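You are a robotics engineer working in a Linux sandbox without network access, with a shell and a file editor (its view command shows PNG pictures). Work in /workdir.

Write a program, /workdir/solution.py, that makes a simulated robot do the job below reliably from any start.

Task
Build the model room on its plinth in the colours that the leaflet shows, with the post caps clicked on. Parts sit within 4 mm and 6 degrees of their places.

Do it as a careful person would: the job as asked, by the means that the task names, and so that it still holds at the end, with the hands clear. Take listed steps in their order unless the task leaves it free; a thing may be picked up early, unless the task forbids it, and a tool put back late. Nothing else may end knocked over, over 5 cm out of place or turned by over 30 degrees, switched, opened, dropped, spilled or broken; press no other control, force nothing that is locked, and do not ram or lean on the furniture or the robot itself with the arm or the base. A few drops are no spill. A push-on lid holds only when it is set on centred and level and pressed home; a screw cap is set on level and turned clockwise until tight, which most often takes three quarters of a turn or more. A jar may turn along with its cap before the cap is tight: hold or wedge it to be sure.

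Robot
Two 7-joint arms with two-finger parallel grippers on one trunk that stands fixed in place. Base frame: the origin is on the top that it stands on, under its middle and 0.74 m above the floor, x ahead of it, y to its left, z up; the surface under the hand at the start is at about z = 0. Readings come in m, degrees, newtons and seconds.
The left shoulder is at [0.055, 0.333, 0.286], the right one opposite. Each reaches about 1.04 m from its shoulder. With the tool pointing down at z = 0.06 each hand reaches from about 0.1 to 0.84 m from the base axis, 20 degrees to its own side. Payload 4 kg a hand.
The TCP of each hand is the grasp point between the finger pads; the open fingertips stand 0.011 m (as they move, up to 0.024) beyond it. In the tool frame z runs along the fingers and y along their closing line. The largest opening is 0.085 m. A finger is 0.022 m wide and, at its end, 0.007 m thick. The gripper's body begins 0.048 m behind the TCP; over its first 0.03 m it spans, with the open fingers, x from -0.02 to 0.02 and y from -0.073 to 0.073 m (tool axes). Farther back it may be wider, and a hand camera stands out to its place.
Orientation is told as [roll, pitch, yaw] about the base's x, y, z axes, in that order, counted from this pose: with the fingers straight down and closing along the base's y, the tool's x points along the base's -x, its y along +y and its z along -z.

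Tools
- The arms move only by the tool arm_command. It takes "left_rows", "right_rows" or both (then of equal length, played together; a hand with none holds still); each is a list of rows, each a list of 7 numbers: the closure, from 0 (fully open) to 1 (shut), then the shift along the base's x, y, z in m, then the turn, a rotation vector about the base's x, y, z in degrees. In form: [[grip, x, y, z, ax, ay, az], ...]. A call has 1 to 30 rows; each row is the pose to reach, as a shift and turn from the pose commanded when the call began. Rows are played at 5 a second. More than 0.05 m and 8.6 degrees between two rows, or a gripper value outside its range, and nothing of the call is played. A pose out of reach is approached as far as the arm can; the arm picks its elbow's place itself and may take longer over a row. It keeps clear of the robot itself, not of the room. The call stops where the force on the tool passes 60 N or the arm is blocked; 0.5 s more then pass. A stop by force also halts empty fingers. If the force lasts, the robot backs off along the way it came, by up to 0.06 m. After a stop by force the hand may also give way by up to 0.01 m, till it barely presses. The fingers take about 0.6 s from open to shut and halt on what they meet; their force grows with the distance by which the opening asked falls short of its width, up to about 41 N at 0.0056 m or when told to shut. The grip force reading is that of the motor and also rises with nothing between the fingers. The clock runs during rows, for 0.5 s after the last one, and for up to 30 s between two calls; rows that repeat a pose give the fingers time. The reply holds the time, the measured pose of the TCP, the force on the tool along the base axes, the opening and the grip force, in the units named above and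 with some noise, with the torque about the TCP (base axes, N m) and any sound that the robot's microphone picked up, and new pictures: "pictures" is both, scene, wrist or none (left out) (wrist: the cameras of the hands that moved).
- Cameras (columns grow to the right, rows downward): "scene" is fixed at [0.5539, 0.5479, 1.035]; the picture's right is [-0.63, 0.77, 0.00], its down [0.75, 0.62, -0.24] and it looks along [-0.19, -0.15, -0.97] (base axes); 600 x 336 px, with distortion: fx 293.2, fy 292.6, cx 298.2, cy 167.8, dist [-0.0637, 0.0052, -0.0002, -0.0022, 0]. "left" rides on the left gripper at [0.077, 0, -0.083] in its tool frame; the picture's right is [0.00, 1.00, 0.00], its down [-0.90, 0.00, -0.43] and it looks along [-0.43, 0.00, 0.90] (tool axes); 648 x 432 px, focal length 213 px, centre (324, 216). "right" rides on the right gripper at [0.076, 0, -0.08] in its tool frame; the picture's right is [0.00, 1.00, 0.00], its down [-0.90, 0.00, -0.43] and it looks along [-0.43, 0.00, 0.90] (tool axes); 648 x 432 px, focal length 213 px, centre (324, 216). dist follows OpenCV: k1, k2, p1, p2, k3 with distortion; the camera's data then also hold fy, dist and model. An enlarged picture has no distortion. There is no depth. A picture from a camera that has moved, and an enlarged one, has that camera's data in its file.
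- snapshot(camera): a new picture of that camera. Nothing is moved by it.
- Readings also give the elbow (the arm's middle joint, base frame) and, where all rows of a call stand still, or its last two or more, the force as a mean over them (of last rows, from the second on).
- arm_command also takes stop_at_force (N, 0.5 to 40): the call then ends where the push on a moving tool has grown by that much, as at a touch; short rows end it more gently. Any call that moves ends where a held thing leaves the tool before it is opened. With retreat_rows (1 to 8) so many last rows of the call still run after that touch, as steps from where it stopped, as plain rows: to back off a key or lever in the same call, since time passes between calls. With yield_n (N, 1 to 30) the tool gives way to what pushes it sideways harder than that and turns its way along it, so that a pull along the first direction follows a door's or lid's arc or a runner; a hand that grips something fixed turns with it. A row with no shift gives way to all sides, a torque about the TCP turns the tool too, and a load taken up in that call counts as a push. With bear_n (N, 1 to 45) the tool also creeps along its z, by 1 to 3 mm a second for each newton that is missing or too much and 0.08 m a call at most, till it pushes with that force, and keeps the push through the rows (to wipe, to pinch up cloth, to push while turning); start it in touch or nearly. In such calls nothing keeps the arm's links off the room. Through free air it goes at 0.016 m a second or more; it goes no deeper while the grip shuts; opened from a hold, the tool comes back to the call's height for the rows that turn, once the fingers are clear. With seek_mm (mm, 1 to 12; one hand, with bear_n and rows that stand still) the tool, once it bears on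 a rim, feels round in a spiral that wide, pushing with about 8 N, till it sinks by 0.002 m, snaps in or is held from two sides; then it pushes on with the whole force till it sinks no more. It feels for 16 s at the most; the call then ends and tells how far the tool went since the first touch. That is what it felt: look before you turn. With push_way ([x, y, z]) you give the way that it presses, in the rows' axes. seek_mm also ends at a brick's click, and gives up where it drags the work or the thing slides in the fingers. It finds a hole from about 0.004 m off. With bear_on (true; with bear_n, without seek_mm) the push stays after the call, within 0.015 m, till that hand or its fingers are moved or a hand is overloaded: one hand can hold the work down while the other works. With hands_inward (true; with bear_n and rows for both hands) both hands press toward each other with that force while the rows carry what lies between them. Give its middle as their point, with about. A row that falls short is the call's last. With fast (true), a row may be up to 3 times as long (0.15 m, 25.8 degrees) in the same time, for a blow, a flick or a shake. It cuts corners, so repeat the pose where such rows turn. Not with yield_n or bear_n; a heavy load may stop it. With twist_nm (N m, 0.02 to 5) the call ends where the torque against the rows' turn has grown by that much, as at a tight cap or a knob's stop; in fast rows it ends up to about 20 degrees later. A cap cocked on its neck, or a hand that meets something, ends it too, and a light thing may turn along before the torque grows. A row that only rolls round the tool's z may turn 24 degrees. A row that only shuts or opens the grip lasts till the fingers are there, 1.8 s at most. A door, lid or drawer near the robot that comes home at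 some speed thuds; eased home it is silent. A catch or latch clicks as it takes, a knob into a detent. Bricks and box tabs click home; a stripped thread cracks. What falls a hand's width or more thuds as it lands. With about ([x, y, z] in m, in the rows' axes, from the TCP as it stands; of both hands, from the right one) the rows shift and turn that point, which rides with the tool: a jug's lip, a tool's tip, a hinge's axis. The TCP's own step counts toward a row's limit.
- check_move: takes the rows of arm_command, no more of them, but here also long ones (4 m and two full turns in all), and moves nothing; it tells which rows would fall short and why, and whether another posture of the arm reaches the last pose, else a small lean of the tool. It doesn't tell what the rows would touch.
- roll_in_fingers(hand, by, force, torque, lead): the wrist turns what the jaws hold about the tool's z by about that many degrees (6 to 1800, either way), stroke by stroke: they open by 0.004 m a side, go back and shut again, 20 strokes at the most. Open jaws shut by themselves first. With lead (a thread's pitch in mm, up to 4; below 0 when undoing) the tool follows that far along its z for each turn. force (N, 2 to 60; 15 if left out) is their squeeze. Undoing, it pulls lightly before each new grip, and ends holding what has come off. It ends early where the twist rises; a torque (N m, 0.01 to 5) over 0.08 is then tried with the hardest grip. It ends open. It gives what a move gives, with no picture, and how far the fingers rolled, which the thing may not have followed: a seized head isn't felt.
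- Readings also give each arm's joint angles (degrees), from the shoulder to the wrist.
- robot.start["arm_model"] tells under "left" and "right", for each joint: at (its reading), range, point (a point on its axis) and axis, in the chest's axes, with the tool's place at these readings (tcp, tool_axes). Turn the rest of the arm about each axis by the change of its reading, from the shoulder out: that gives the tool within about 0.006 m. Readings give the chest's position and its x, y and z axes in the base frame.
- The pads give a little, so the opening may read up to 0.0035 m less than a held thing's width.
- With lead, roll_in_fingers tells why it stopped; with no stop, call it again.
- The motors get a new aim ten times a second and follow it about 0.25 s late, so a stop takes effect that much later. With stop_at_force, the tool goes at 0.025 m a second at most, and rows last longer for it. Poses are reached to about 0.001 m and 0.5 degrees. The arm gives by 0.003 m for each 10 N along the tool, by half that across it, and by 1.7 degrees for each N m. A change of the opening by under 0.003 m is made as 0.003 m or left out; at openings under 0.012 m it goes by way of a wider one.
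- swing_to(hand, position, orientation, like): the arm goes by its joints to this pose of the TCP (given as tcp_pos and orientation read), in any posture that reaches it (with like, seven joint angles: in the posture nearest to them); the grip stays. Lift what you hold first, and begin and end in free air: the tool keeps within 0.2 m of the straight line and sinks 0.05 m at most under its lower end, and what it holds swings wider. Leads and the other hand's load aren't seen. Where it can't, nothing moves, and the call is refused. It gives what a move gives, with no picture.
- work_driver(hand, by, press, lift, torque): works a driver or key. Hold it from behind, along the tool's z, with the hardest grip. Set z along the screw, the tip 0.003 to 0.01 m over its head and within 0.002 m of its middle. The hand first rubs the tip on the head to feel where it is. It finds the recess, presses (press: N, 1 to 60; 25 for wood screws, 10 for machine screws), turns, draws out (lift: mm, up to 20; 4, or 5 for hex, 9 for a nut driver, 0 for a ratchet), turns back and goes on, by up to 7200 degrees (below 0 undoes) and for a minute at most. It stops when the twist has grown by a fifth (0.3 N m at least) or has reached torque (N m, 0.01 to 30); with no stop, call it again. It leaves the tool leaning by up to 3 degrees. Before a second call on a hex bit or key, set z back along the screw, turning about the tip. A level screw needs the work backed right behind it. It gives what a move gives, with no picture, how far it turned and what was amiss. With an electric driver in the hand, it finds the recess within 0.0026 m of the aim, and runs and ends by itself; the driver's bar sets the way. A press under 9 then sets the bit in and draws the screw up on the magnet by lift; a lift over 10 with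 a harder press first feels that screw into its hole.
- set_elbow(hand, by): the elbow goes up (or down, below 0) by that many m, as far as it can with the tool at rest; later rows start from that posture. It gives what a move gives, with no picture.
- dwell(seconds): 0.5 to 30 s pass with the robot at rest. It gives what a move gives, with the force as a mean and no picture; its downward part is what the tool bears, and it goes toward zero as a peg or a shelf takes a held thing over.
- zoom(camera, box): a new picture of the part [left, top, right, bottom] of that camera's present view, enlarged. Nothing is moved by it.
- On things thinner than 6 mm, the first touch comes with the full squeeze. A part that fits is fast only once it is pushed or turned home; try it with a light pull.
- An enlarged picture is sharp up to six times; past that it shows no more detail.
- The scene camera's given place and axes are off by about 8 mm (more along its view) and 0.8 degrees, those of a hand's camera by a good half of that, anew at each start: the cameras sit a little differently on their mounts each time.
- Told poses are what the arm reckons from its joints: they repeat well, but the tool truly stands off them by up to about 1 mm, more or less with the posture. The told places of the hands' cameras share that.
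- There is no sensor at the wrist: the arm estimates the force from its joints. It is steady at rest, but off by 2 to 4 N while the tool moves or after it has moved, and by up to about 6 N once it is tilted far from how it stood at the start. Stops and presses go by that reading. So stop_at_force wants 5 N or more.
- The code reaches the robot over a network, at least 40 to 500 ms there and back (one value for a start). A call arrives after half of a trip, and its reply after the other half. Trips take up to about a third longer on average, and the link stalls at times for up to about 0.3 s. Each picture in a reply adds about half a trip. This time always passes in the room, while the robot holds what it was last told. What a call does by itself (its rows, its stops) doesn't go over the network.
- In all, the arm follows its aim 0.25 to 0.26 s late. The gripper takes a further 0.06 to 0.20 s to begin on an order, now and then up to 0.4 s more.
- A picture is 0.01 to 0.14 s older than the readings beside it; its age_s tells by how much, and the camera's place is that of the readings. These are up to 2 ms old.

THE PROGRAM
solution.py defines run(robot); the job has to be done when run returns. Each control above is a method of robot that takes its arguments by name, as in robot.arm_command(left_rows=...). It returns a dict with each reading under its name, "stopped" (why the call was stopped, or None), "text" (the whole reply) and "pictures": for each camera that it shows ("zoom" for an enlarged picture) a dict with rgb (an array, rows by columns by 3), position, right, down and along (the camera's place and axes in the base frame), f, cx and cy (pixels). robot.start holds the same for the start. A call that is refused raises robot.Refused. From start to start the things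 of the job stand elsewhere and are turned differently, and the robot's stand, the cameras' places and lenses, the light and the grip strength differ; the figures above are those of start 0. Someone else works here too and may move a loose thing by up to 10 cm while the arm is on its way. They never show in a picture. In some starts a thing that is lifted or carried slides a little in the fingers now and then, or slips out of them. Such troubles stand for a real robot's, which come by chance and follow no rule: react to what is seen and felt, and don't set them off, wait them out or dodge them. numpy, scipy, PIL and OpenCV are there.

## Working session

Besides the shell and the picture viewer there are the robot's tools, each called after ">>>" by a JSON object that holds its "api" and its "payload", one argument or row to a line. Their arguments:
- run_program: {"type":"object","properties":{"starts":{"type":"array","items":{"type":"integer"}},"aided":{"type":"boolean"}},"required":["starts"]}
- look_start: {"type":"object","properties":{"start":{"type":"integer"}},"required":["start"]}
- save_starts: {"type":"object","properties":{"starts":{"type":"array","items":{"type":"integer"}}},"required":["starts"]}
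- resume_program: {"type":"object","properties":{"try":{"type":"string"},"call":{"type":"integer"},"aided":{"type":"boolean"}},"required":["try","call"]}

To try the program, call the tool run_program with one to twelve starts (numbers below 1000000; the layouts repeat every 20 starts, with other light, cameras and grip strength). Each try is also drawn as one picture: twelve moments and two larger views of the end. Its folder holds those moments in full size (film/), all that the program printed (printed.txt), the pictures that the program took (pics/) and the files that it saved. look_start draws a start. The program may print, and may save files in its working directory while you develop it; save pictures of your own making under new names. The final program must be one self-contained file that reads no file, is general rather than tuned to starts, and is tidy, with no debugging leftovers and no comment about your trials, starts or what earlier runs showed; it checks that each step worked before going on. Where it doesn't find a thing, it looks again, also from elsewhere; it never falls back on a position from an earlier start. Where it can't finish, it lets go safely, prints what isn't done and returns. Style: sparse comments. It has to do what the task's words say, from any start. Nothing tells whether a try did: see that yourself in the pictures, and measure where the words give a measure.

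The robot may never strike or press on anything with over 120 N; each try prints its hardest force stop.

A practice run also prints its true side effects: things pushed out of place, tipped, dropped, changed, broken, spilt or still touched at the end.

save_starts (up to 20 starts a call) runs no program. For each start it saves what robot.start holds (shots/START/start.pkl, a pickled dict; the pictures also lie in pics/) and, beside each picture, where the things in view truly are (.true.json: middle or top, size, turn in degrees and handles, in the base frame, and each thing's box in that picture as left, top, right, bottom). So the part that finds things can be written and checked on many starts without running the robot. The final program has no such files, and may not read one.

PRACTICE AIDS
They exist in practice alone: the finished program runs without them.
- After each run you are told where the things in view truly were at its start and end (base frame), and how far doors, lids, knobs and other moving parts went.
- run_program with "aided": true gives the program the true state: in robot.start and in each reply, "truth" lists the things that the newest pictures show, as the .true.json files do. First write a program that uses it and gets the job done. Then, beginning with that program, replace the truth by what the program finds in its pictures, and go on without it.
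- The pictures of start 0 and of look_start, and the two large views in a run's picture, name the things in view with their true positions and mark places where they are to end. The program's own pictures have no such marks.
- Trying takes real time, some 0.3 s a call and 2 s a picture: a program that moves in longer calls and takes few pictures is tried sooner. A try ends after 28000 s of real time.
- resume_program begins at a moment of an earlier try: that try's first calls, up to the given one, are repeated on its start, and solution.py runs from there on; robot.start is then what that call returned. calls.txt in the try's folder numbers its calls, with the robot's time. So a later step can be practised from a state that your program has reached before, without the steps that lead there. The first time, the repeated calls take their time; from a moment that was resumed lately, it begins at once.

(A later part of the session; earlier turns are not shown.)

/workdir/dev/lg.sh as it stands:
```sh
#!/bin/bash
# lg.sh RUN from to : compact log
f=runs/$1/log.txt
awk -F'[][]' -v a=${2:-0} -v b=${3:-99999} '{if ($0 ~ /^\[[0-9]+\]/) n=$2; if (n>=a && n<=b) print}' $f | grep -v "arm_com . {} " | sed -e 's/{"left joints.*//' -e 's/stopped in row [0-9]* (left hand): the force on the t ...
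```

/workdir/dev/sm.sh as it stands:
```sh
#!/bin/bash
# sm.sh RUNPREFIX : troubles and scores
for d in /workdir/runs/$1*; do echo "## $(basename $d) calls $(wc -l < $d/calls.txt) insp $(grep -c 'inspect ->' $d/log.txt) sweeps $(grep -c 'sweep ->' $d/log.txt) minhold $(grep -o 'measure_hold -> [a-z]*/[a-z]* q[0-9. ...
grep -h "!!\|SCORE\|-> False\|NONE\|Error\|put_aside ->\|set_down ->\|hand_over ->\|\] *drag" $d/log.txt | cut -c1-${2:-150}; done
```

>>> {"api": "run_program", "payload": {
  "starts": [14,15,45,21,22,26,30,31,33,34,35,36],
  "aided": true
}}

```text
start 14: the program ran to its end; ended at 1016 s after 476 calls; force stops 0; side effects: none; picture: runs/028_start14/film.png
truly, at the start (base frame, m): model plinth middle [0.397, 0.373, 0.011], turned 86.0 degrees; grooved post middle [0.28, 0.536, 0.085], turned 90.0 degrees; grooved post middle [0.28, 0.59, 0.085], turned 90.0 degrees; grooved post middle [0.28, 0.644, 0.085], turned 90.0 degrees; green dado panel middle [0.372, 0.101, 0.029], turned 82.0 degrees; blue dado panel middle [0.416, 0.095, 0.029], turned 82.0 degrees; dado rail middle [0.395, 0.59, 0.015], turned 90.0 degrees; dado rail middle [0.44, 0.59, 0.015], turned 90.0 degrees; yellow window wall middle [0.241, 0.119, 0.042], turned 82.0 degrees; pink clock wall middle [0.328, 0.107, 0.042], turned 82.0 degrees; post cap middle [0.353, 0.655, 0.017], turned -64.0 degrees; post cap middle [0.24, 0.526, 0.013], turned -97.0 degrees; post cap middle [0.359, 0.587, 0.017], turned 161.0 degrees; folded teal t-shirt middle [0.12, 0.725, 0.031], turned 91.0 degrees; roller sleeve middle [0.125, 0.925, 0.051], turned 90.0 degrees; folded teal t-shirt middle [0.11, 0.721, 0.01], turned 89.0 degrees
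truly, at the end (base frame, m): model plinth middle [0.398, 0.373, 0.011], turned 86.0 degrees; grooved post middle [0.321, 0.306, 0.08], turned 86.0 degrees; grooved post middle [0.331, 0.449, 0.08], turned -94.0 degrees; grooved post middle [0.465, 0.296, 0.08], turned -94.0 degrees; blue dado panel middle [0.393, 0.301, 0.043], turned 176.0 degrees; dado rail middle [0.326, 0.377, 0.071], turned 86.0 degrees; dado rail middle [0.393, 0.3, 0.071], turned -4.0 degrees; yellow window wall middle [0.326, 0.378, 0.112], turned -94.0 degrees; pink clock wall middle [0.393, 0.301, 0.112], turned 176.0 degrees; post cap middle [0.321, 0.306, 0.157], turned -42.0 degrees; post cap middle [0.465, 0.296, 0.157], turned 163.0 degrees; post cap middle [0.331, 0.449, 0.157], turned -158.0 degrees; dose collar middle [0.23, -0.255, 0.007], turned 90.0 degrees; grey window wall middle [0.284, 0.113, 0.042], turned 82.0 degrees; plunger knob middle [0.227, -0.18, 0.013], turned 90.0 degrees; barrel cap middle [0.16, -0.22, 0.009], turned 90.0 degrees
The model room is built.

start 15: the program ran to its end; ended at 972 s after 512 calls; force stops 0; side effects: none; picture: runs/028_start15/film.png
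truly, at the start (base frame, m): model plinth middle [0.263, 0.347, 0.011], turned 11.0 degrees; grooved post middle [0.28, 0.536, 0.085], turned 90.0 degrees; grooved post middle [0.28, 0.59, 0.085], turned 90.0 degrees; grooved post middle [0.28, 0.644, 0.085], turned 90.0 degrees; green dado panel middle [0.367, 0.103, 0.029], turned 72.0 degrees; blue dado panel middle [0.409, 0.089, 0.029], turned 72.0 degrees; dado rail middle [0.395, 0.59, 0.015], turned 90.0 degrees; dado rail middle [0.44, 0.59, 0.015], turned 90.0 degrees; yellow window wall middle [0.242, 0.143, 0.042], turned 72.0 degrees; pink clock wall middle [0.325, 0.116, 0.042], turned 72.0 degrees; post cap middle [0.34, 0.534, 0.017], turned 90.0 degrees; post cap middle [0.34, 0.59, 0.017], turned 90.0 degrees; post cap middle [0.271, 0.497, 0.009], turned 93.0 degrees; grey window wall middle [0.284, 0.13, 0.042], turned 72.0 degrees; wall panel rack middle [0.325, 0.116, 0.01], turned 72.0 degrees; folded teal t-shirt middle [0.12, 0.725, 0.031], turned 91.0 degrees
truly, at the end (base frame, m): model plinth middle [0.383, 0.326, 0.011], turned 10.0 degrees; grooved post middle [0.3, 0.385, 0.08], turned 10.0 degrees; grooved post middle [0.325, 0.243, 0.08], turned 100.0 degrees; grooved post middle [0.442, 0.409, 0.08], turned 100.0 degrees; green dado panel middle [0.371, 0.397, 0.043], turned -170.0 degrees; blue dado panel middle [0.312, 0.315, 0.043], turned -80.0 degrees; dado rail middle [0.371, 0.397, 0.071], turned 10.0 degrees; dado rail middle [0.313, 0.315, 0.071], turned 100.0 degrees; yellow window wall middle [0.371, 0.397, 0.112], turned -170.0 degrees; pink clock wall middle [0.313, 0.315, 0.112], turned 100.0 degrees; post cap middle [0.3, 0.385, 0.157], turned -140.0 degrees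; post cap middle [0.442, 0.409, 0.157], turned 85.0 degrees; post cap middle [0.325, 0.243, 0.157], turned 116.0 degrees; dose collar middle [0.23, -0.255, 0.007], turned 90.0 degrees; grey window wall middle [0.284, 0.13, 0.042], turned 72.0 degrees; plunger knob middle [0.227, -0.18, 0.013], turned 90.0 degrees
post cap 3: the fingers met something beside the cap
post cap 3: the cap is not where it was
post cap 3: the fingers met something beside the cap
post cap 3: the fingers met something beside the cap
The model room is built.

start 45: the program ran to its end; ended at 1032 s after 466 calls; force stops 0; side effects: none; picture: runs/028_start45/film.png
truly, at the start (base frame, m): model plinth middle [0.307, 0.333, 0.011], turned -178.0 degrees; grooved post middle [0.283, 0.544, 0.085], turned 85.0 degrees; grooved post middle [0.288, 0.598, 0.085], turned 85.0 degrees; grooved post middle [0.292, 0.652, 0.085], turned 85.0 degrees; green dado panel middle [0.365, 0.119, 0.029], turned 122.0 degrees; blue dado panel middle [0.403, 0.142, 0.029], turned 122.0 degrees; dado rail middle [0.402, 0.589, 0.015], turned 85.0 degrees; dado rail middle [0.447, 0.585, 0.015], turned 85.0 degrees; yellow window wall middle [0.253, 0.05, 0.042], turned 122.0 degrees; pink clock wall middle [0.328, 0.096, 0.042], turned 122.0 degrees; post cap middle [0.343, 0.537, 0.017], turned 85.0 degrees; post cap middle [0.348, 0.593, 0.017], turned 85.0 degrees; post cap middle [0.352, 0.649, 0.017], turned 85.0 degrees; folded teal t-shirt middle [0.12, 0.725, 0.031], turned 91.0 degrees; grey window wall middle [0.29, 0.073, 0.042], turned 122.0 degrees; roller sleeve middle [0.125, 0.925, 0.051], turned 90.0 degrees
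truly, at the end (base frame, m): model plinth middle [0.337, 0.311, 0.011], turned -178.0 degrees; grooved post middle [0.411, 0.241, 0.08], turned -89.0 degrees; grooved post middle [0.408, 0.385, 0.08], turned 92.0 degrees; grooved post middle [0.267, 0.237, 0.08], turned 2.0 degrees; green dado panel middle [0.339, 0.239, 0.043], turned -178.0 degrees; blue dado panel middle [0.41, 0.313, 0.043], turned -88.0 degrees; dado rail middle [0.339, 0.239, 0.071], turned 2.0 degrees; dado rail middle [0.41, 0.313, 0.071], turned 92.0 degrees; yellow window wall middle [0.34, 0.239, 0.112], turned -178.0 degrees; pink clock wall middle [0.41, 0.313, 0.112], turned -89.0 degrees; post cap middle [0.267, 0.237, 0.157], turned 132.0 degrees; post cap middle [0.408, 0.385, 0.157], turned 162.0 degrees; post cap middle [0.411, 0.241, 0.157], turned 57.0 degrees; dose collar middle [0.23, -0.255, 0.007], turned 90.0 degrees; plunger knob middle [0.227, -0.18, 0.013], turned 90.0 degrees; barrel cap middle [0.16, -0.22, 0.009], turned 90.0 degrees
The model room is built.

start 21: the program ran to its end; ended at 972 s after 513 calls; force stops 0; side effects: model cap is still touched; picture: runs/028_start21/film.png
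truly, at the start (base frame, m): model plinth middle [0.246, 0.408, 0.011], turned -180.0 degrees; grooved post middle [0.17, 0.214, 0.085], turned -90.0 degrees; grooved post middle [0.17, 0.16, 0.085], turned -90.0 degrees; grooved post middle [0.17, 0.106, 0.085], turned -90.0 degrees; green dado panel middle [0.031, 0.638, 0.029], turned -86.0 degrees; blue dado panel middle [-0.013, 0.635, 0.029], turned -86.0 degrees; dado rail middle [0.055, 0.16, 0.015], turned -90.0 degrees; dado rail middle [0.01, 0.16, 0.015], turned -90.0 degrees; yellow window wall middle [0.162, 0.647, 0.042], turned -86.0 degrees; pink clock wall middle [0.075, 0.641, 0.042], turned -86.0 degrees; post cap middle [0.11, 0.216, 0.017], turned -90.0 degrees; post cap middle [0.126, 0.15, 0.017], turned -70.0 degrees; teal t-shirt middle [0.383, 0.599, 0.032], its own corners (two of the hem, then the upper outer ends) [[0.304, 0.595, 0.001], [0.376, 0.603, 0.001], [0.432, 0.501, 0.001], [0.328, 0.676, 0.001]], the middle of its top edge [0.467, 0.577, 0.005], 20% lying open; folded teal t-shirt middle [0.33, 0.025, 0.031], turned -89.0 degrees; folded teal t-shirt middle [0.34, 0.029, 0.01], turned -91.0 degrees; roller sleeve middle [0.325, -0.175, 0.051], turned -90.0 degrees
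truly, at the end (base frame, m): model plinth middle [0.35, 0.38, 0.011], turned 178.0 degrees; grooved post middle [0.425, 0.449, 0.08], turned -92.0 degrees; grooved post middle [0.275, 0.311, 0.08], turned -2.0 degrees; grooved post middle [0.419, 0.305, 0.08], turned -93.0 degrees; green dado panel middle [0.347, 0.308, 0.043], turned 177.0 degrees; blue dado panel middle [0.422, 0.377, 0.043], turned -93.0 degrees; dado rail middle [0.422, 0.378, 0.071], turned 87.0 degrees; dado rail middle [0.347, 0.308, 0.071], turned -3.0 degrees; yellow window wall middle [0.347, 0.308, 0.112], turned 177.0 degrees; pink clock wall middle [0.422, 0.377, 0.112], turned 87.0 degrees; post cap middle [0.181, 0.061, 0.332], turned -90.0 degrees; post cap middle [0.127, 0.15, 0.017], turned -70.0 degrees; post cap middle [0.097, 0.072, 0.013], turned 14.0 degrees; roller frame middle [0.362, -0.39, 0.093], turned 0.0 degrees; roller sleeve middle [0.325, -0.175, 0.051], turned -90.0 degrees; flanged roller hub middle [0.305, -0.29, 0.009], turned -90.0 degrees
blue dado panel: the part slipped out of the fingers
blue dado panel: the part slipped out of the fingers
post cap 1: swing_to was refused: it found no way there; nothing moved
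post cap 1: swing_to was refused: it found no way there; nothing moved
post cap 1: swing_to was refused: it found no way there; nothing moved
post cap 1: swing_to was refused: it found no way there; nothing moved
post cap 1: swing_to was refused: it found no way there; nothing moved
post cap 1: swing_to was refused: it found no way there; nothing moved
post cap 1: swing_to was refused: it found no way there; nothing moved
post cap 1: swing_to was refused: it found no way there; nothing moved
post cap 1: swing_to was refused: it found no way there; nothing moved
last check: swing_to was refused: it found no way there; nothing moved
last check: swing_to was refused: it found no way there; nothing moved
hands: swing_to was refused: it found no way there; nothing moved
hands: swing_to was refused: it found no way there; nothing moved
hands: swing_to was refused: it found no way there; nothing moved
Not done: post cap 1, post cap 2, post cap 3

start 22: the program ran to its end; ended at 863 s after 482 calls; force stops 0; side effects: none; picture: runs/028_start22/film.png
truly, at the start (base frame, m): model plinth middle [0.366, 0.348, 0.011], turned 12.0 degrees; grooved post middle [0.28, 0.536, 0.085], turned 90.0 degrees; grooved post middle [0.28, 0.59, 0.085], turned 90.0 degrees; grooved post middle [0.28, 0.644, 0.085], turned 90.0 degrees; green dado panel middle [0.414, 0.063, 0.029], turned 84.0 degrees; blue dado panel middle [0.457, 0.059, 0.029], turned 84.0 degrees; dado rail middle [0.395, 0.59, 0.015], turned 90.0 degrees; dado rail middle [0.485, 0.57, 0.006], turned 81.0 degrees; yellow window wall middle [0.282, 0.077, 0.042], turned 84.0 degrees; pink clock wall middle [0.37, 0.068, 0.042], turned 84.0 degrees; post cap middle [0.357, 0.519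, 0.017], turned -91.0 degrees; post cap middle [0.34, 0.59, 0.017], turned 90.0 degrees; post cap middle [0.458, 0.684, 0.009], turned 87.0 degrees; grey window wall middle [0.326, 0.072, 0.042], turned 84.0 degrees; wall panel rack middle [0.37, 0.068, 0.01], turned 84.0 degrees; post rack middle [0.355, 0.59, 0.014], turned 90.0 degrees
truly, at the end (base frame, m): model plinth middle [0.366, 0.347, 0.011], turned 12.0 degrees; grooved post middle [0.281, 0.403, 0.08], turned 12.0 degrees; grooved post middle [0.311, 0.262, 0.08], turned 12.0 degrees; grooved post middle [0.422, 0.433, 0.08], turned -78.0 degrees; green dado panel middle [0.351, 0.418, 0.043], turned -168.0 degrees; blue dado panel middle [0.296, 0.332, 0.043], turned -78.0 degrees; dado rail middle [0.351, 0.418, 0.071], turned 12.0 degrees; dado rail middle [0.296, 0.333, 0.071], turned -78.0 degrees; yellow window wall middle [0.351, 0.417, 0.112], turned -168.0 degrees; pink clock wall middle [0.296, 0.333, 0.112], turned 102.0 degrees; post cap middle [0.281, 0.403, 0.157], turned -109.0 degrees; post cap middle [0.422, 0.433, 0.157], turned 117.0 degrees; post cap middle [0.311, 0.262, 0.157], turned 98.0 degrees; dose collar middle [0.23, -0.255, 0.007], turned 90.0 degrees; plunger knob middle [0.227, -0.18, 0.013], turned 90.0 degrees; grey window wall middle [0.326, 0.072, 0.042], turned 84.0 degrees
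The model room is built.

start 26: the program ran to its end; ended at 846 s after 451 calls; force stops 0; side effects: none; picture: runs/028_start26/film.png
truly, at the start (base frame, m): model plinth middle [0.322, 0.36, 0.011], turned 155.0 degrees; grooved post middle [0.293, 0.552, 0.085], turned 83.0 degrees; grooved post middle [0.3, 0.605, 0.085], turned 83.0 degrees; grooved post middle [0.307, 0.659, 0.085], turned 83.0 degrees; green dado panel middle [0.401, 0.108, 0.029], turned 109.0 degrees; blue dado panel middle [0.442, 0.122, 0.029], turned 109.0 degrees; dado rail middle [0.42, 0.635, 0.015], turned 83.0 degrees; dado rail middle [0.459, 0.585, 0.015], turned 83.0 degrees; yellow window wall middle [0.276, 0.065, 0.042], turned 109.0 degrees; pink clock wall middle [0.359, 0.094, 0.042], turned 109.0 degrees; post cap middle [0.378, 0.602, 0.017], turned 83.0 degrees; post cap middle [0.404, 0.536, 0.017], turned -43.0 degrees; post cap middle [0.367, 0.653, 0.017], turned 83.0 degrees; grey window wall middle [0.317, 0.08, 0.042], turned 109.0 degrees; wall panel rack middle [0.359, 0.094, 0.01], turned 109.0 degrees; pump barrel middle [0.19, -0.1, 0.048], turned 90.0 degrees
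truly, at the end (base frame, m): model plinth middle [0.378, 0.37, 0.011], turned 155.0 degrees; grooved post middle [0.413, 0.274, 0.08], turned -115.0 degrees; grooved post middle [0.283, 0.336, 0.08], turned -25.0 degrees; grooved post middle [0.474, 0.404, 0.08], turned 155.0 degrees; green dado panel middle [0.348, 0.305, 0.043], turned 154.0 degrees; blue dado panel middle [0.444, 0.339, 0.043], turned -116.0 degrees; dado rail middle [0.347, 0.305, 0.071], turned -25.0 degrees; dado rail middle [0.444, 0.339, 0.071], turned 65.0 degrees; yellow window wall middle [0.348, 0.305, 0.112], turned 155.0 degrees; pink clock wall middle [0.443, 0.34, 0.112], turned 65.0 degrees; post cap middle [0.474, 0.404, 0.157], turned -173.0 degrees; post cap middle [0.413, 0.274, 0.157], turned 157.0 degrees; post cap middle [0.283, 0.336, 0.157], turned 87.0 degrees; dose collar middle [0.23, -0.255, 0.007], turned 90.0 degrees; plunger knob middle [0.227, -0.18, 0.013], turned 90.0 degrees; grey window wall middle [0.317, 0.079, 0.042], turned 109.0 degrees
The model room is built.

start 30: the program ran to its end; ended at 935 s after 456 calls; force stops 0; side effects: none; picture: runs/028_start30/film.png
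truly, at the start (base frame, m): model plinth middle [0.394, -0.337, 0.011], turned -18.0 degrees; grooved post middle [0.38, -0.164, 0.085], turned 90.0 degrees; grooved post middle [0.38, -0.11, 0.085], turned 90.0 degrees; grooved post middle [0.38, -0.056, 0.085], turned 90.0 degrees; green dado panel middle [0.514, -0.578, 0.029], turned 101.0 degrees; blue dado panel middle [0.557, -0.57, 0.029], turned 101.0 degrees; dado rail middle [0.495, -0.11, 0.015], turned 90.0 degrees; dado rail middle [0.54, -0.11, 0.015], turned 90.0 degrees; yellow window wall middle [0.385, -0.602, 0.042], turned 101.0 degrees; pink clock wall middle [0.471, -0.586, 0.042], turned 101.0 degrees; post cap middle [0.422, -0.169, 0.017], turned 162.0 degrees; post cap middle [0.455, -0.113, 0.017], turned -31.0 degrees; post cap middle [0.425, -0.054, 0.017], turned -50.0 degrees; grey window wall middle [0.428, -0.594, 0.042], turned 101.0 degrees; wall panel rack middle [0.471, -0.586, 0.01], turned 101.0 degrees; post rack middle [0.455, -0.11, 0.014], turned 90.0 degrees
truly, at the end (base frame, m): model plinth middle [0.394, -0.337, 0.011], turned -18.0 degrees; grooved post middle [0.303, -0.383, 0.08], turned 72.0 degrees; grooved post middle [0.348, -0.246, 0.08], turned 72.0 degrees; grooved post middle [0.485, -0.29, 0.08], turned 162.0 degrees; green dado panel middle [0.417, -0.269, 0.043], turned 162.0 degrees; blue dado panel middle [0.325, -0.315, 0.043], turned -108.0 degrees; dado rail middle [0.326, -0.314, 0.071], turned 72.0 degrees; dado rail middle [0.416, -0.269, 0.071], turned -18.0 degrees; yellow window wall middle [0.416, -0.269, 0.112], turned 162.0 degrees; pink clock wall middle [0.325, -0.315, 0.112], turned -108.0 degrees; post cap middle [0.348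, -0.246, 0.157], turned 145.0 degrees; post cap middle [0.303, -0.383, 0.157], turned -168.0 degrees; post cap middle [0.485, -0.29, 0.157], turned -63.0 degrees; roller cage middle [0.315, 0.27, 0.024], turned 90.0 degrees; roller sleeve middle [0.225, 0.225, 0.051], turned 90.0 degrees; roller frame middle [0.188, 0.44, 0.093], turned 180.0 degrees
The model room is built.

start 31: the program ran to its end; ended at 920 s after 493 calls; force stops 0; side effects: none; picture: runs/028_start31/film.png
truly, at the start (base frame, m): model plinth middle [0.396, 0.329, 0.011], turned -79.0 degrees; grooved post middle [0.28, 0.536, 0.085], turned 90.0 degrees; grooved post middle [0.28, 0.59, 0.085], turned 90.0 degrees; grooved post middle [0.28, 0.644, 0.085], turned 90.0 degrees; green dado panel middle [0.377, 0.072, 0.029], turned 86.0 degrees; blue dado panel middle [0.421, 0.069, 0.029], turned 86.0 degrees; dado rail middle [0.395, 0.59, 0.015], turned 90.0 degrees; dado rail middle [0.478, 0.523, 0.006], turned -94.0 degrees; yellow window wall middle [0.245, 0.081, 0.042], turned 86.0 degrees; pink clock wall middle [0.333, 0.075, 0.042], turned 86.0 degrees; post cap middle [0.236, 0.554, 0.011], turned 82.0 degrees; post cap middle [0.316, 0.593, 0.017], turned 90.0 degrees; post cap middle [0.35, 0.549, 0.017], turned 145.0 degrees; grey window wall middle [0.289, 0.078, 0.042], turned 86.0 degrees; wall panel rack middle [0.333, 0.075, 0.01], turned 86.0 degrees; pump barrel middle [0.19, -0.1, 0.048], turned 90.0 degrees
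truly, at the end (base frame, m): model plinth middle [0.396, 0.329, 0.011], turned -79.0 degrees; grooved post middle [0.453, 0.413, 0.08], turned -79.0 degrees; grooved post middle [0.312, 0.386, 0.08], turned 101.0 degrees; grooved post middle [0.48, 0.271, 0.08], turned 11.0 degrees; green dado panel middle [0.467, 0.342, 0.043], turned -79.0 degrees; blue dado panel middle [0.382, 0.399, 0.043], turned -169.0 degrees; dado rail middle [0.467, 0.342, 0.071], turned -79.0 degrees; dado rail middle [0.383, 0.399, 0.071], turned -170.0 degrees; yellow window wall middle [0.467, 0.342, 0.112], turned -80.0 degrees; pink clock wall middle [0.383, 0.4, 0.112], turned -169.0 degrees; post cap middle [0.312, 0.386, 0.157], turned 78.0 degrees; post cap middle [0.48, 0.271, 0.157], turned 11.0 degrees; post cap middle [0.453, 0.413, 0.157], turned 95.0 degrees; dose collar middle [0.23, -0.255, 0.007], turned 90.0 degrees; plunger knob middle [0.227, -0.18, 0.013], turned 90.0 degrees; grey window wall middle [0.289, 0.078, 0.042], turned 86.0 degrees
post cap 3: the cap is not where it was
The model room is built.

start 33: the program ran to its end; ended at 1395 s after 586 calls; force stops 0; side effects: none; picture: runs/028_start33/film.png
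truly, at the start (base frame, m): model plinth middle [0.342, 0.341, 0.011], turned 88.0 degrees; grooved post middle [0.28, 0.536, 0.085], turned 90.0 degrees; grooved post middle [0.28, 0.59, 0.085], turned 90.0 degrees; grooved post middle [0.28, 0.644, 0.085], turned 90.0 degrees; green dado panel middle [0.39, 0.107, 0.029], turned 90.0 degrees; blue dado panel middle [0.434, 0.107, 0.029], turned 90.0 degrees; dado rail middle [0.395, 0.497, 0.007], turned 180.0 degrees; dado rail middle [0.479, 0.673, 0.006], turned 85.0 degrees; yellow window wall middle [0.258, 0.106, 0.042], turned 90.0 degrees; pink clock wall middle [0.346, 0.107, 0.042], turned 90.0 degrees; post cap middle [0.34, 0.534, 0.017], turned 90.0 degrees; post cap middle [0.473, 0.567, 0.009], turned 137.0 degrees; post cap middle [0.34, 0.646, 0.017], turned 90.0 degrees; grey window wall middle [0.302, 0.107, 0.042], turned 90.0 degrees; post rack middle [0.355, 0.59, 0.014], turned 90.0 degrees; wall panel rack middle [0.346, 0.107, 0.01], turned 90.0 degrees
truly, at the end (base frame, m): model plinth middle [0.38, 0.352, 0.011], turned 88.0 degrees; grooved post middle [0.306, 0.283, 0.08], turned 88.0 degrees; grooved post middle [0.31, 0.427, 0.08], turned 88.0 degrees; grooved post middle [0.45, 0.278, 0.08], turned 88.0 degrees; green dado panel middle [0.308, 0.355, 0.043], turned 88.0 degrees; blue dado panel middle [0.378, 0.28, 0.043], turned -2.0 degrees; dado rail middle [0.378, 0.28, 0.071], turned 178.0 degrees; dado rail middle [0.309, 0.355, 0.071], turned -92.0 degrees; yellow window wall middle [0.309, 0.354, 0.112], turned -92.0 degrees; pink clock wall middle [0.377, 0.281, 0.112], turned 178.0 degrees; post cap middle [0.306, 0.283, 0.157], turned 118.0 degrees; post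 cap middle [0.45, 0.278, 0.157], turned -14.0 degrees; post cap middle [0.31, 0.427, 0.157], turned -16.0 degrees; dose collar middle [0.23, -0.255, 0.007], turned 90.0 degrees; grey window wall middle [0.303, 0.107, 0.042], turned 90.0 degrees; plunger knob middle [0.227, -0.18, 0.013], turned 90.0 degrees
blue dado panel: the dado cannot be taken back
blue dado panel: the dado cannot be taken back
blue dado panel: the dado cannot be taken back
blue dado panel: the dado has shifted too far in the fingers
blue dado panel: the part slipped out of the fingers
blue dado panel: the dado has shifted too far in the fingers
blue dado panel: the part slipped out of the fingers
The model room is built.

start 34: the program ran to its end; ended at 881 s after 488 calls; force stops 0; side effects: none; picture: runs/028_start34/film.png
truly, at the start (base frame, m): model plinth middle [0.397, 0.373, 0.011], turned 86.0 degrees; grooved post middle [0.28, 0.536, 0.085], turned 90.0 degrees; grooved post middle [0.28, 0.59, 0.085], turned 90.0 degrees; grooved post middle [0.28, 0.644, 0.085], turned 90.0 degrees; green dado panel middle [0.372, 0.101, 0.029], turned 82.0 degrees; blue dado panel middle [0.416, 0.095, 0.029], turned 82.0 degrees; dado rail middle [0.395, 0.59, 0.015], turned 90.0 degrees; dado rail middle [0.44, 0.59, 0.015], turned 90.0 degrees; yellow window wall middle [0.241, 0.119, 0.042], turned 82.0 degrees; pink clock wall middle [0.328, 0.107, 0.042], turned 82.0 degrees; post cap middle [0.353, 0.655, 0.017], turned -64.0 degrees; post cap middle [0.24, 0.526, 0.013], turned -97.0 degrees; post cap middle [0.359, 0.587, 0.017], turned 161.0 degrees; grey window wall middle [0.285, 0.113, 0.042], turned 82.0 degrees; wall panel rack middle [0.328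, 0.107, 0.01], turned 82.0 degrees; post rack middle [0.355, 0.59, 0.014], turned 90.0 degrees
truly, at the end (base frame, m): model plinth middle [0.397, 0.373, 0.011], turned 86.0 degrees; grooved post middle [0.321, 0.306, 0.08], turned 86.0 degrees; grooved post middle [0.33, 0.45, 0.08], turned -94.0 degrees; grooved post middle [0.464, 0.296, 0.08], turned -4.0 degrees; blue dado panel middle [0.393, 0.302, 0.043], turned 176.0 degrees; dado rail middle [0.326, 0.377, 0.071], turned 86.0 degrees; dado rail middle [0.392, 0.301, 0.071], turned -4.0 degrees; yellow window wall middle [0.325, 0.378, 0.112], turned -94.0 degrees; pink clock wall middle [0.392, 0.302, 0.112], turned 176.0 degrees; post cap middle [0.33, 0.45, 0.157], turned -38.0 degrees; post cap middle [0.464, 0.296, 0.157], turned 152.0 degrees; post cap middle [0.321, 0.306, 0.157], turned -158.0 degrees; dose collar middle [0.23, -0.255, 0.007], turned 90.0 degrees; grey window wall middle [0.284, 0.113, 0.042], turned 82.0 degrees; plunger knob middle [0.227, -0.18, 0.013], turned 90.0 degrees; barrel cap middle [0.16, -0.22, 0.009], turned 90.0 degrees
The model room is built.

start 35: the program ran to its end; ended at 972 s after 480 calls; force stops 0; side effects: none; picture: runs/028_start35/film.png
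truly, at the start (base frame, m): model plinth middle [0.263, 0.347, 0.011], turned 11.0 degrees; grooved post middle [0.28, 0.536, 0.085], turned 90.0 degrees; grooved post middle [0.28, 0.59, 0.085], turned 90.0 degrees; grooved post middle [0.28, 0.644, 0.085], turned 90.0 degrees; green dado panel middle [0.367, 0.103, 0.029], turned 72.0 degrees; blue dado panel middle [0.409, 0.089, 0.029], turned 72.0 degrees; dado rail middle [0.395, 0.59, 0.015], turned 90.0 degrees; dado rail middle [0.44, 0.59, 0.015], turned 90.0 degrees; yellow window wall middle [0.242, 0.143, 0.042], turned 72.0 degrees; pink clock wall middle [0.325, 0.116, 0.042], turned 72.0 degrees; post cap middle [0.34, 0.534, 0.017], turned 90.0 degrees; post cap middle [0.34, 0.59, 0.017], turned 90.0 degrees; post cap middle [0.271, 0.497, 0.009], turned 93.0 degrees; grey window wall middle [0.284, 0.13, 0.042], turned 72.0 degrees; wall panel rack middle [0.325, 0.116, 0.01], turned 72.0 degrees; pump barrel middle [0.19, -0.1, 0.048], turned 90.0 degrees
truly, at the end (base frame, m): model plinth middle [0.384, 0.348, 0.011], turned 11.0 degrees; grooved post middle [0.3, 0.405, 0.08], turned 101.0 degrees; grooved post middle [0.442, 0.432, 0.08], turned 101.0 degrees; grooved post middle [0.327, 0.264, 0.08], turned 101.0 degrees; green dado panel middle [0.372, 0.419, 0.043], turned 11.0 degrees; blue dado panel middle [0.314, 0.335, 0.043], turned 101.0 degrees; dado rail middle [0.372, 0.418, 0.071], turned 11.0 degrees; dado rail middle [0.314, 0.334, 0.071], turned -79.0 degrees; yellow window wall middle [0.371, 0.418, 0.112], turned -170.0 degrees; pink clock wall middle [0.314, 0.335, 0.112], turned 101.0 degrees; post cap middle [0.3, 0.405, 0.157], turned -139.0 degrees; post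 cap middle [0.442, 0.432, 0.157], turned 86.0 degrees; post cap middle [0.327, 0.264, 0.157], turned -71.0 degrees; dose collar middle [0.23, -0.255, 0.007], turned 90.0 degrees; grey window wall middle [0.284, 0.13, 0.042], turned 72.0 degrees; plunger knob middle [0.227, -0.18, 0.013], turned 90.0 degrees
pink clock wall: the part slipped out of the fingers
The model room is built.

start 36: the program ran to its end; ended at 1020 s after 543 calls; force stops 0; side effects: none; picture: runs/028_start36/film.png
truly, at the start (base frame, m): model plinth middle [0.29, 0.358, 0.011], turned -177.0 degrees; grooved post middle [0.28, 0.536, 0.085], turned 90.0 degrees; grooved post middle [0.28, 0.59, 0.085], turned 90.0 degrees; grooved post middle [0.28, 0.644, 0.085], turned 90.0 degrees; green dado panel middle [0.396, 0.062, 0.029], turned 86.0 degrees; blue dado panel middle [0.44, 0.059, 0.029], turned 86.0 degrees; dado rail middle [0.395, 0.59, 0.015], turned 90.0 degrees; dado rail middle [0.48, 0.616, 0.006], turned 97.0 degrees; yellow window wall middle [0.265, 0.071, 0.042], turned 86.0 degrees; pink clock wall middle [0.353, 0.065, 0.042], turned 86.0 degrees; post cap middle [0.366, 0.479, 0.01], turned 9.0 degrees; post cap middle [0.338, 0.556, 0.017], turned 94.0 degrees; post cap middle [0.469, 0.506, 0.013], turned 4.0 degrees; grey window wall middle [0.309, 0.068, 0.042], turned 86.0 degrees; wall panel rack middle [0.353, 0.065, 0.01], turned 86.0 degrees; post rack middle [0.355, 0.59, 0.014], turned 90.0 degrees
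truly, at the end (base frame, m): model plinth middle [0.367, 0.283, 0.011], turned 180.0 degrees; grooved post middle [0.439, 0.211, 0.08], turned 90.0 degrees; grooved post middle [0.439, 0.354, 0.08], turned 0.0 degrees; grooved post middle [0.295, 0.211, 0.08], turned -90.0 degrees; green dado panel middle [0.366, 0.211, 0.043], turned 180.0 degrees; blue dado panel middle [0.439, 0.282, 0.043], turned 90.0 degrees; dado rail middle [0.439, 0.283, 0.071], turned -90.0 degrees; dado rail middle [0.367, 0.211, 0.071], turned 0.0 degrees; yellow window wall middle [0.367, 0.21, 0.112], turned -180.0 degrees; pink clock wall middle [0.439, 0.283, 0.112], turned -90.0 degrees; post cap middle [0.439, 0.211, 0.157], turned 83.0 degrees; post cap middle [0.439, 0.354, 0.157], turned 169.0 degrees; post cap middle [0.295, 0.211, 0.157], turned -147.0 degrees; dose collar middle [0.23, -0.255, 0.007], turned 90.0 degrees; plunger knob middle [0.227, -0.18, 0.013], turned 90.0 degrees; barrel cap middle [0.16, -0.22, 0.009], turned 90.0 degrees
pink clock wall: the part slipped out of the fingers
The model room is built.
```

```bash
cd /workdir; cp solution.py dev/sol_028.py
dev/sm.sh 028 140 | grep -v "swing_to was\|\] drag\|^## \|SCORE" | head -60; grep -c "untwist ->" runs/028_*/log.txt
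```

```text
[423]   !! pick Trouble('the fingers met something beside the cap')
[434]   !! pick Trouble('the cap is not where it was')
[449]   !! pick Trouble('the fingers met something beside the cap')
[464]   !! pick Trouble('the fingers met something beside the cap')
[190]   !! slide_in Dropped('the part slipped out of the fingers')
[206]  !! do Dropped('the part slipped out of the fingers')
[216]  hand_over -> w0.0281 0.0121
[268]  slide_in -> False tcp(353.4,418.5,172.5) seat(353.3,418.2,91.6) (0,) true(351,418,151)y12t3
[218]  hand_over -> w0.0281 0.0119
[238]  slide_in -> False tcp(383.5,400.2,168.0) seat(384.1,400.2,93.4) (0,) true(382,400,150)y-169t4
[447]   !! pick Trouble('the cap is not where it was')
[146]  hand_over -> w0.02 0.006
[147]   !! take_back Trouble('the dado cannot be taken back')
[150]   !! take_back Trouble('the dado cannot be taken back')
[153]   !! take_back Trouble('the dado cannot be taken back')
[162] put_aside -> (381.6,-107.6,0.0)
[185]    !! measure_hold Askew('the dado has shifted too far in the fingers')
[195] put_aside -> (401.6,-67.6,0.0)
[208]   !! hand_over Dropped('the part slipped out of the fingers')
[227]    !! measure_hold Askew('the dado has shifted too far in the fingers')
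[232]  !! put_aside Dropped('the part slipped out of the fingers')
[368]  hand_over -> w0.028 0.012
[247]  slide_in -> False tcp(326.2,406.1,172.3) seat(326.4,405.9,91.9) (0,) true(325,377,152)y86t2
[286]  !! do Dropped('the part slipped out of the fingers')
[265]  hand_over -> w0.0281 0.012
[281]  slide_in -> False tcp(365.7,210.6,170.8) seat(365.3,210.5,90.0) (0,) true(367,211,153)y0t2
[318]  !! do Dropped('the part slipped out of the fingers')
[404]  set_down -> w0.0324 0.0516
[421]  set_down -> w0.0324 0.0516
[184]  slide_in -> False tcp(340.0,238.7,200.6) seat(339.4,238.9,77.9) (0.008,) true(338,239,166)y-178t3
runs/028_start14/log.txt:0
runs/028_start15/log.txt:1
runs/028_start21/log.txt:0
runs/028_start22/log.txt:0
runs/028_start26/log.txt:0
runs/028_start30/log.txt:0
runs/028_start31/log.txt:0
runs/028_start33/log.txt:0
runs/028_start34/log.txt:0
runs/028_start35/log.txt:0
runs/028_start36/log.txt:0
runs/028_start45/log.txt:1
```

```bash
cd /workdir; grep -n "untwist" runs/028_*/log.txt | cut -c1-140 | head -50; grep -n "post cap 1" runs/028_start21/log.txt | head -2
```

```text
runs/028_start15/log.txt:1:[15]   untwist left [-92.8 -22.9 -99.6 105.9 -24.   71.9  31.5]
runs/028_start15/log.txt:2:[18]   untwist -> [ 16.4  -0.2 -14.3  98.8   0.   81.6   0.3]
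runs/028_start21/log.txt:160:[443]  untwist left [ -78.5  -36.8 -131.6  139.1  -26.2   42.5   45. ]
runs/028_start21/log.txt:161:[446]   !! untwist Trouble('swing_to was refused: it found no way there; nothing moved')
runs/028_start21/log.txt:163:[448]  untwist left [ -75.7  -25.3 -118.9   77.1   -8.8  111.2   32.1]
runs/028_start21/log.txt:164:[451]   !! untwist Trouble('swing_to was refused: it found no way there; nothing moved')
runs/028_start21/log.txt:166:[453]  untwist left [ -76.   -25.2 -119.4   77.1   -8.7  111.2   31.9]
runs/028_start21/log.txt:167:[456]   !! untwist Trouble('swing_to was refused: it found no way there; nothing moved')
runs/028_start21/log.txt:169:[458]  untwist left [ -75.4  -25.5 -118.2   77.1   -9.   111.3   32.5]
runs/028_start21/log.txt:170:[461]   !! untwist Trouble('swing_to was refused: it found no way there; nothing moved')
runs/028_start21/log.txt:172:[463]  untwist left [ -75.8  -25.5 -118.7   77.1   -9.   111.4   32.3]
runs/028_start21/log.txt:173:[466]   !! untwist Trouble('swing_to was refused: it found no way there; nothing moved')
runs/028_start21/log.txt:175:[468]  untwist left [ -76.   -25.4 -119.1   77.1   -8.8  111.4   32. ]
runs/028_start21/log.txt:176:[471]   !! untwist Trouble('swing_to was refused: it found no way there; nothing moved')
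runs/028_start21/log.txt:178:[473]  untwist left [ -76.1  -25.3 -119.5   77.    -8.8  111.4   31.9]
runs/028_start21/log.txt:179:[476]   !! untwist Trouble('swing_to was refused: it found no way there; nothing moved')
runs/028_start21/log.txt:181:[478]  untwist left [ -75.6  -25.7 -118.3   77.    -9.2  111.5   32.5]
runs/028_start21/log.txt:182:[481]   !! untwist Trouble('swing_to was refused: it found no way there; nothing moved')
runs/028_start21/log.txt:184:[483]  untwist left [ -75.8  -25.5 -118.8   77.    -9.   111.5   32.2]
runs/028_start21/log.txt:185:[486]   !! untwist Trouble('swing_to was refused: it found no way there; nothing moved')
runs/028_start21/log.txt:187:[486]  untwist left [ -75.8  -26.2 -120.    81.7   -9.4  106.4   31.6]
runs/028_start21/log.txt:188:[489]   !! untwist Trouble('swing_to was refused: it found no way there; nothing moved')
runs/028_start21/log.txt:190:[491]  untwist left [ -76.   -25.4 -119.2   77.1   -8.9  111.4   32. ]
runs/028_start21/log.txt:191:[494]   !! untwist Trouble('swing_to was refused: it found no way there; nothing moved')
runs/028_start21/log.txt:193:[496]  untwist left [ -76.2  -25.2 -119.8   77.1   -8.7  111.3   31.7]
runs/028_start21/log.txt:194:[499]   !! untwist Trouble('swing_to was refused: it found no way there; nothing moved')
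runs/028_start21/log.txt:196:[503]  untwist left [ -75.7  -25.6 -118.6   77.1   -9.1  111.5   32.3]
runs/028_start21/log.txt:197:[506]   !! untwist Trouble('swing_to was refused: it found no way there; nothing moved')
runs/028_start21/log.txt:199:[510]  untwist left [ -76.   -25.4 -119.1   77.    -8.9  111.5   32. ]
runs/028_start21/log.txt:200:[513]   !! untwist Trouble('swing_to was refused: it found no way there; nothing moved')
runs/028_start45/log.txt:1:[15]   untwist left [-88.4 -22.6 -99.6 106.1 -23.9  71.6  31.5]
runs/028_start45/log.txt:2:[18]   untwist -> [ 23.2  -0.6 -11.7  99.2  -0.1  81.2   0.4]
154:[430] do =========== post cap 1 t=888 cpu=129
162:[448] do =========== post cap 1 t=927 cpu=136
```

```bash
cd /workdir; dev/lg.sh 028_start21 428 447 220; awk -F'[][]' '$2>=430 && $2<=447' runs/028_start21/moves.txt | cut -c1-150; echo; awk -F'[][]' '$2<=20' runs/028_start45/moves.txt | cut -c1-150
```

```text
[430]  find_in_place -> off(0.0,0.4,-0.2)t0.2 seat(347.7,308.3,112.3) true(347,308,112)y177t0
[430]  measure_pegs -> (-72.2,72.2) (72.4,72.4) (-72.3,-72.3)
[430] do =========== post cap 1 t=888 cpu=129
[437]  inspect -> 
       cap/gol q1.05 s0.81 n180 (111.5,216.2,15.8)y-0.3t0.0 true(111,216,17)y-90t0
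       cap/gol q0.99 s0.75 n156 (127.6,150.3,15.8)y0.0t0.0 true(127,150,17)y-70t0
[437]  pick cap/gol q1.05 s0.81 n180 (111.5,216.2,15.8)y-0.3t0.0 true(111,216,17)y-90t0 grip(-10,0,20) pitch25 cost2.6 open40
[442]  pick -> w0.0234
[443]  untwist left [ -78.5  -36.8 -131.6  139.1  -26.2   42.5   45. ]
[446]   !! untwist Trouble('swing_to was refused: it found no way there; nothing moved')
[431] arm l  (148.7,129.0,204.7) F (1.5,1.3,0.1) w 0.0147   J(2,-6,-57,130,-6,53,125)
[433] arm l  (148.9,128.9,204.6) F (-0.5,0.7,-1.0) w 0.0147   J(-28,-22,-70,130,-24,60,38)
[435] arm l  (149.2,128.8,205.2) F (-1.0,0.0,0.3) w 0.0147   J(-50,-52,-57,130,-41,85,-39)
[436] set l hand=left by=0.16267236963570586 (149.1,129.1,205.0) F (-0.3,0.6,0.3) w 0.0147   J(-26,-19,-70,130,-21,58,-81)
[438] arm l  (114.3,206.7,60.2) F (-0.5,1.5,-0.1) w 0.0399   J(-80,-37,-133,139,-26,42,46)
[440] arm l  (114.4,206.9,61.4) F (-1.1,0.0,-0.1) w 0.0399   J(-80,-37,-133,140,-27,42,46)
[441] arm l stop=7 (114.5,207.7,35.1) F (-0.3,1.0,1.7) w 0.0399   J(-84,-41,-138,140,-32,36,50)
[442] arm l  (114.5,207.6,35.3) F (0.0,1.5,1.8) w 0.0234   J(-83,-42,-137,140,-32,37,49)
[443] arm l  (114.7,207.3,63.8) F (0.5,2.0,-2.1) w 0.0234   J(-78,-37,-132,139,-26,42,45)
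[444] arm l  (114.0,207.8,350.6) F (1.3,0.1,-1.6) w 0.0234   J(-46,9,-122,108,7,102,-3)
[445] arm l  (184.6,50.9,349.0) F (-0.4,2.8,-0.5) w 0.0234   J(-76,-26,-120,82,-9,106,32)
[447] arm r  (360.2,-330.1,330.1) F (0.3,1.9,-0.2) w 0.0851   J(23,-2,22,104,1,78,119)

[1] arm r  (359.9,-330.4,329.4) F (-0.4,-2.3,-0.4) w 0.0853   J(21,-2,20,104,1,77,120)
[2] arm l  (314.9,330.0,270.3) F (-0.6,0.0,0.3) w 0.0853   J(-19,-4,-17,118,-1,67,-88)
[4] arm l  (309.9,329.5,204.7) F (-0.3,-0.4,0.4) w 0.0853   J(-20,1,-20,127,1,52,-135)
[6] arm l  (310.0,330.2,204.8) F (0.4,0.4,0.4) w 0.0853   J(-20,1,-20,127,0,52,-45)
[8] arm l  (310.1,330.0,204.5) F (-0.1,0.2,0.1) w 0.0853   J(-20,1,-20,127,0,52,45)
[10] arm l  (309.7,330.3,204.4) F (0.1,-0.7,-0.3) w 0.0853   J(-20,1,-19,127,0,52,135)
[12] arm l  (209.4,129.0,259.7) F (-0.2,0.2,1.3) w 0.0853   J(-36,-17,-69,119,-17,68,27)
[14] arm l  (337.5,134.0,260.1) F (0.8,0.7,0.3) w 0.0853   J(-88,-23,-100,106,-24,72,32)
[16] arm l  (337.3,133.8,350.7) F (-0.1,0.7,-0.4) w 0.0853   J(-82,-18,-93,93,-18,86,25)
[17] arm l  (308.7,154.0,350.3) F (-0.5,0.0,0.2) w 0.0853   J(-65,-12,-83,98,-12,84,19)
[18] swi l hand=left posi=[0.3088447545517961, 0.15360340772987516, 0.35] orie=[0.05626048877037091, 0.024976416749128462, 144.54805094901556] like=[3
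[19] arm l  (298.0,255.6,260.1) F (1.4,-0.5,0.5) w 0.0853   J(14,-4,-3,120,-0,65,1)
```

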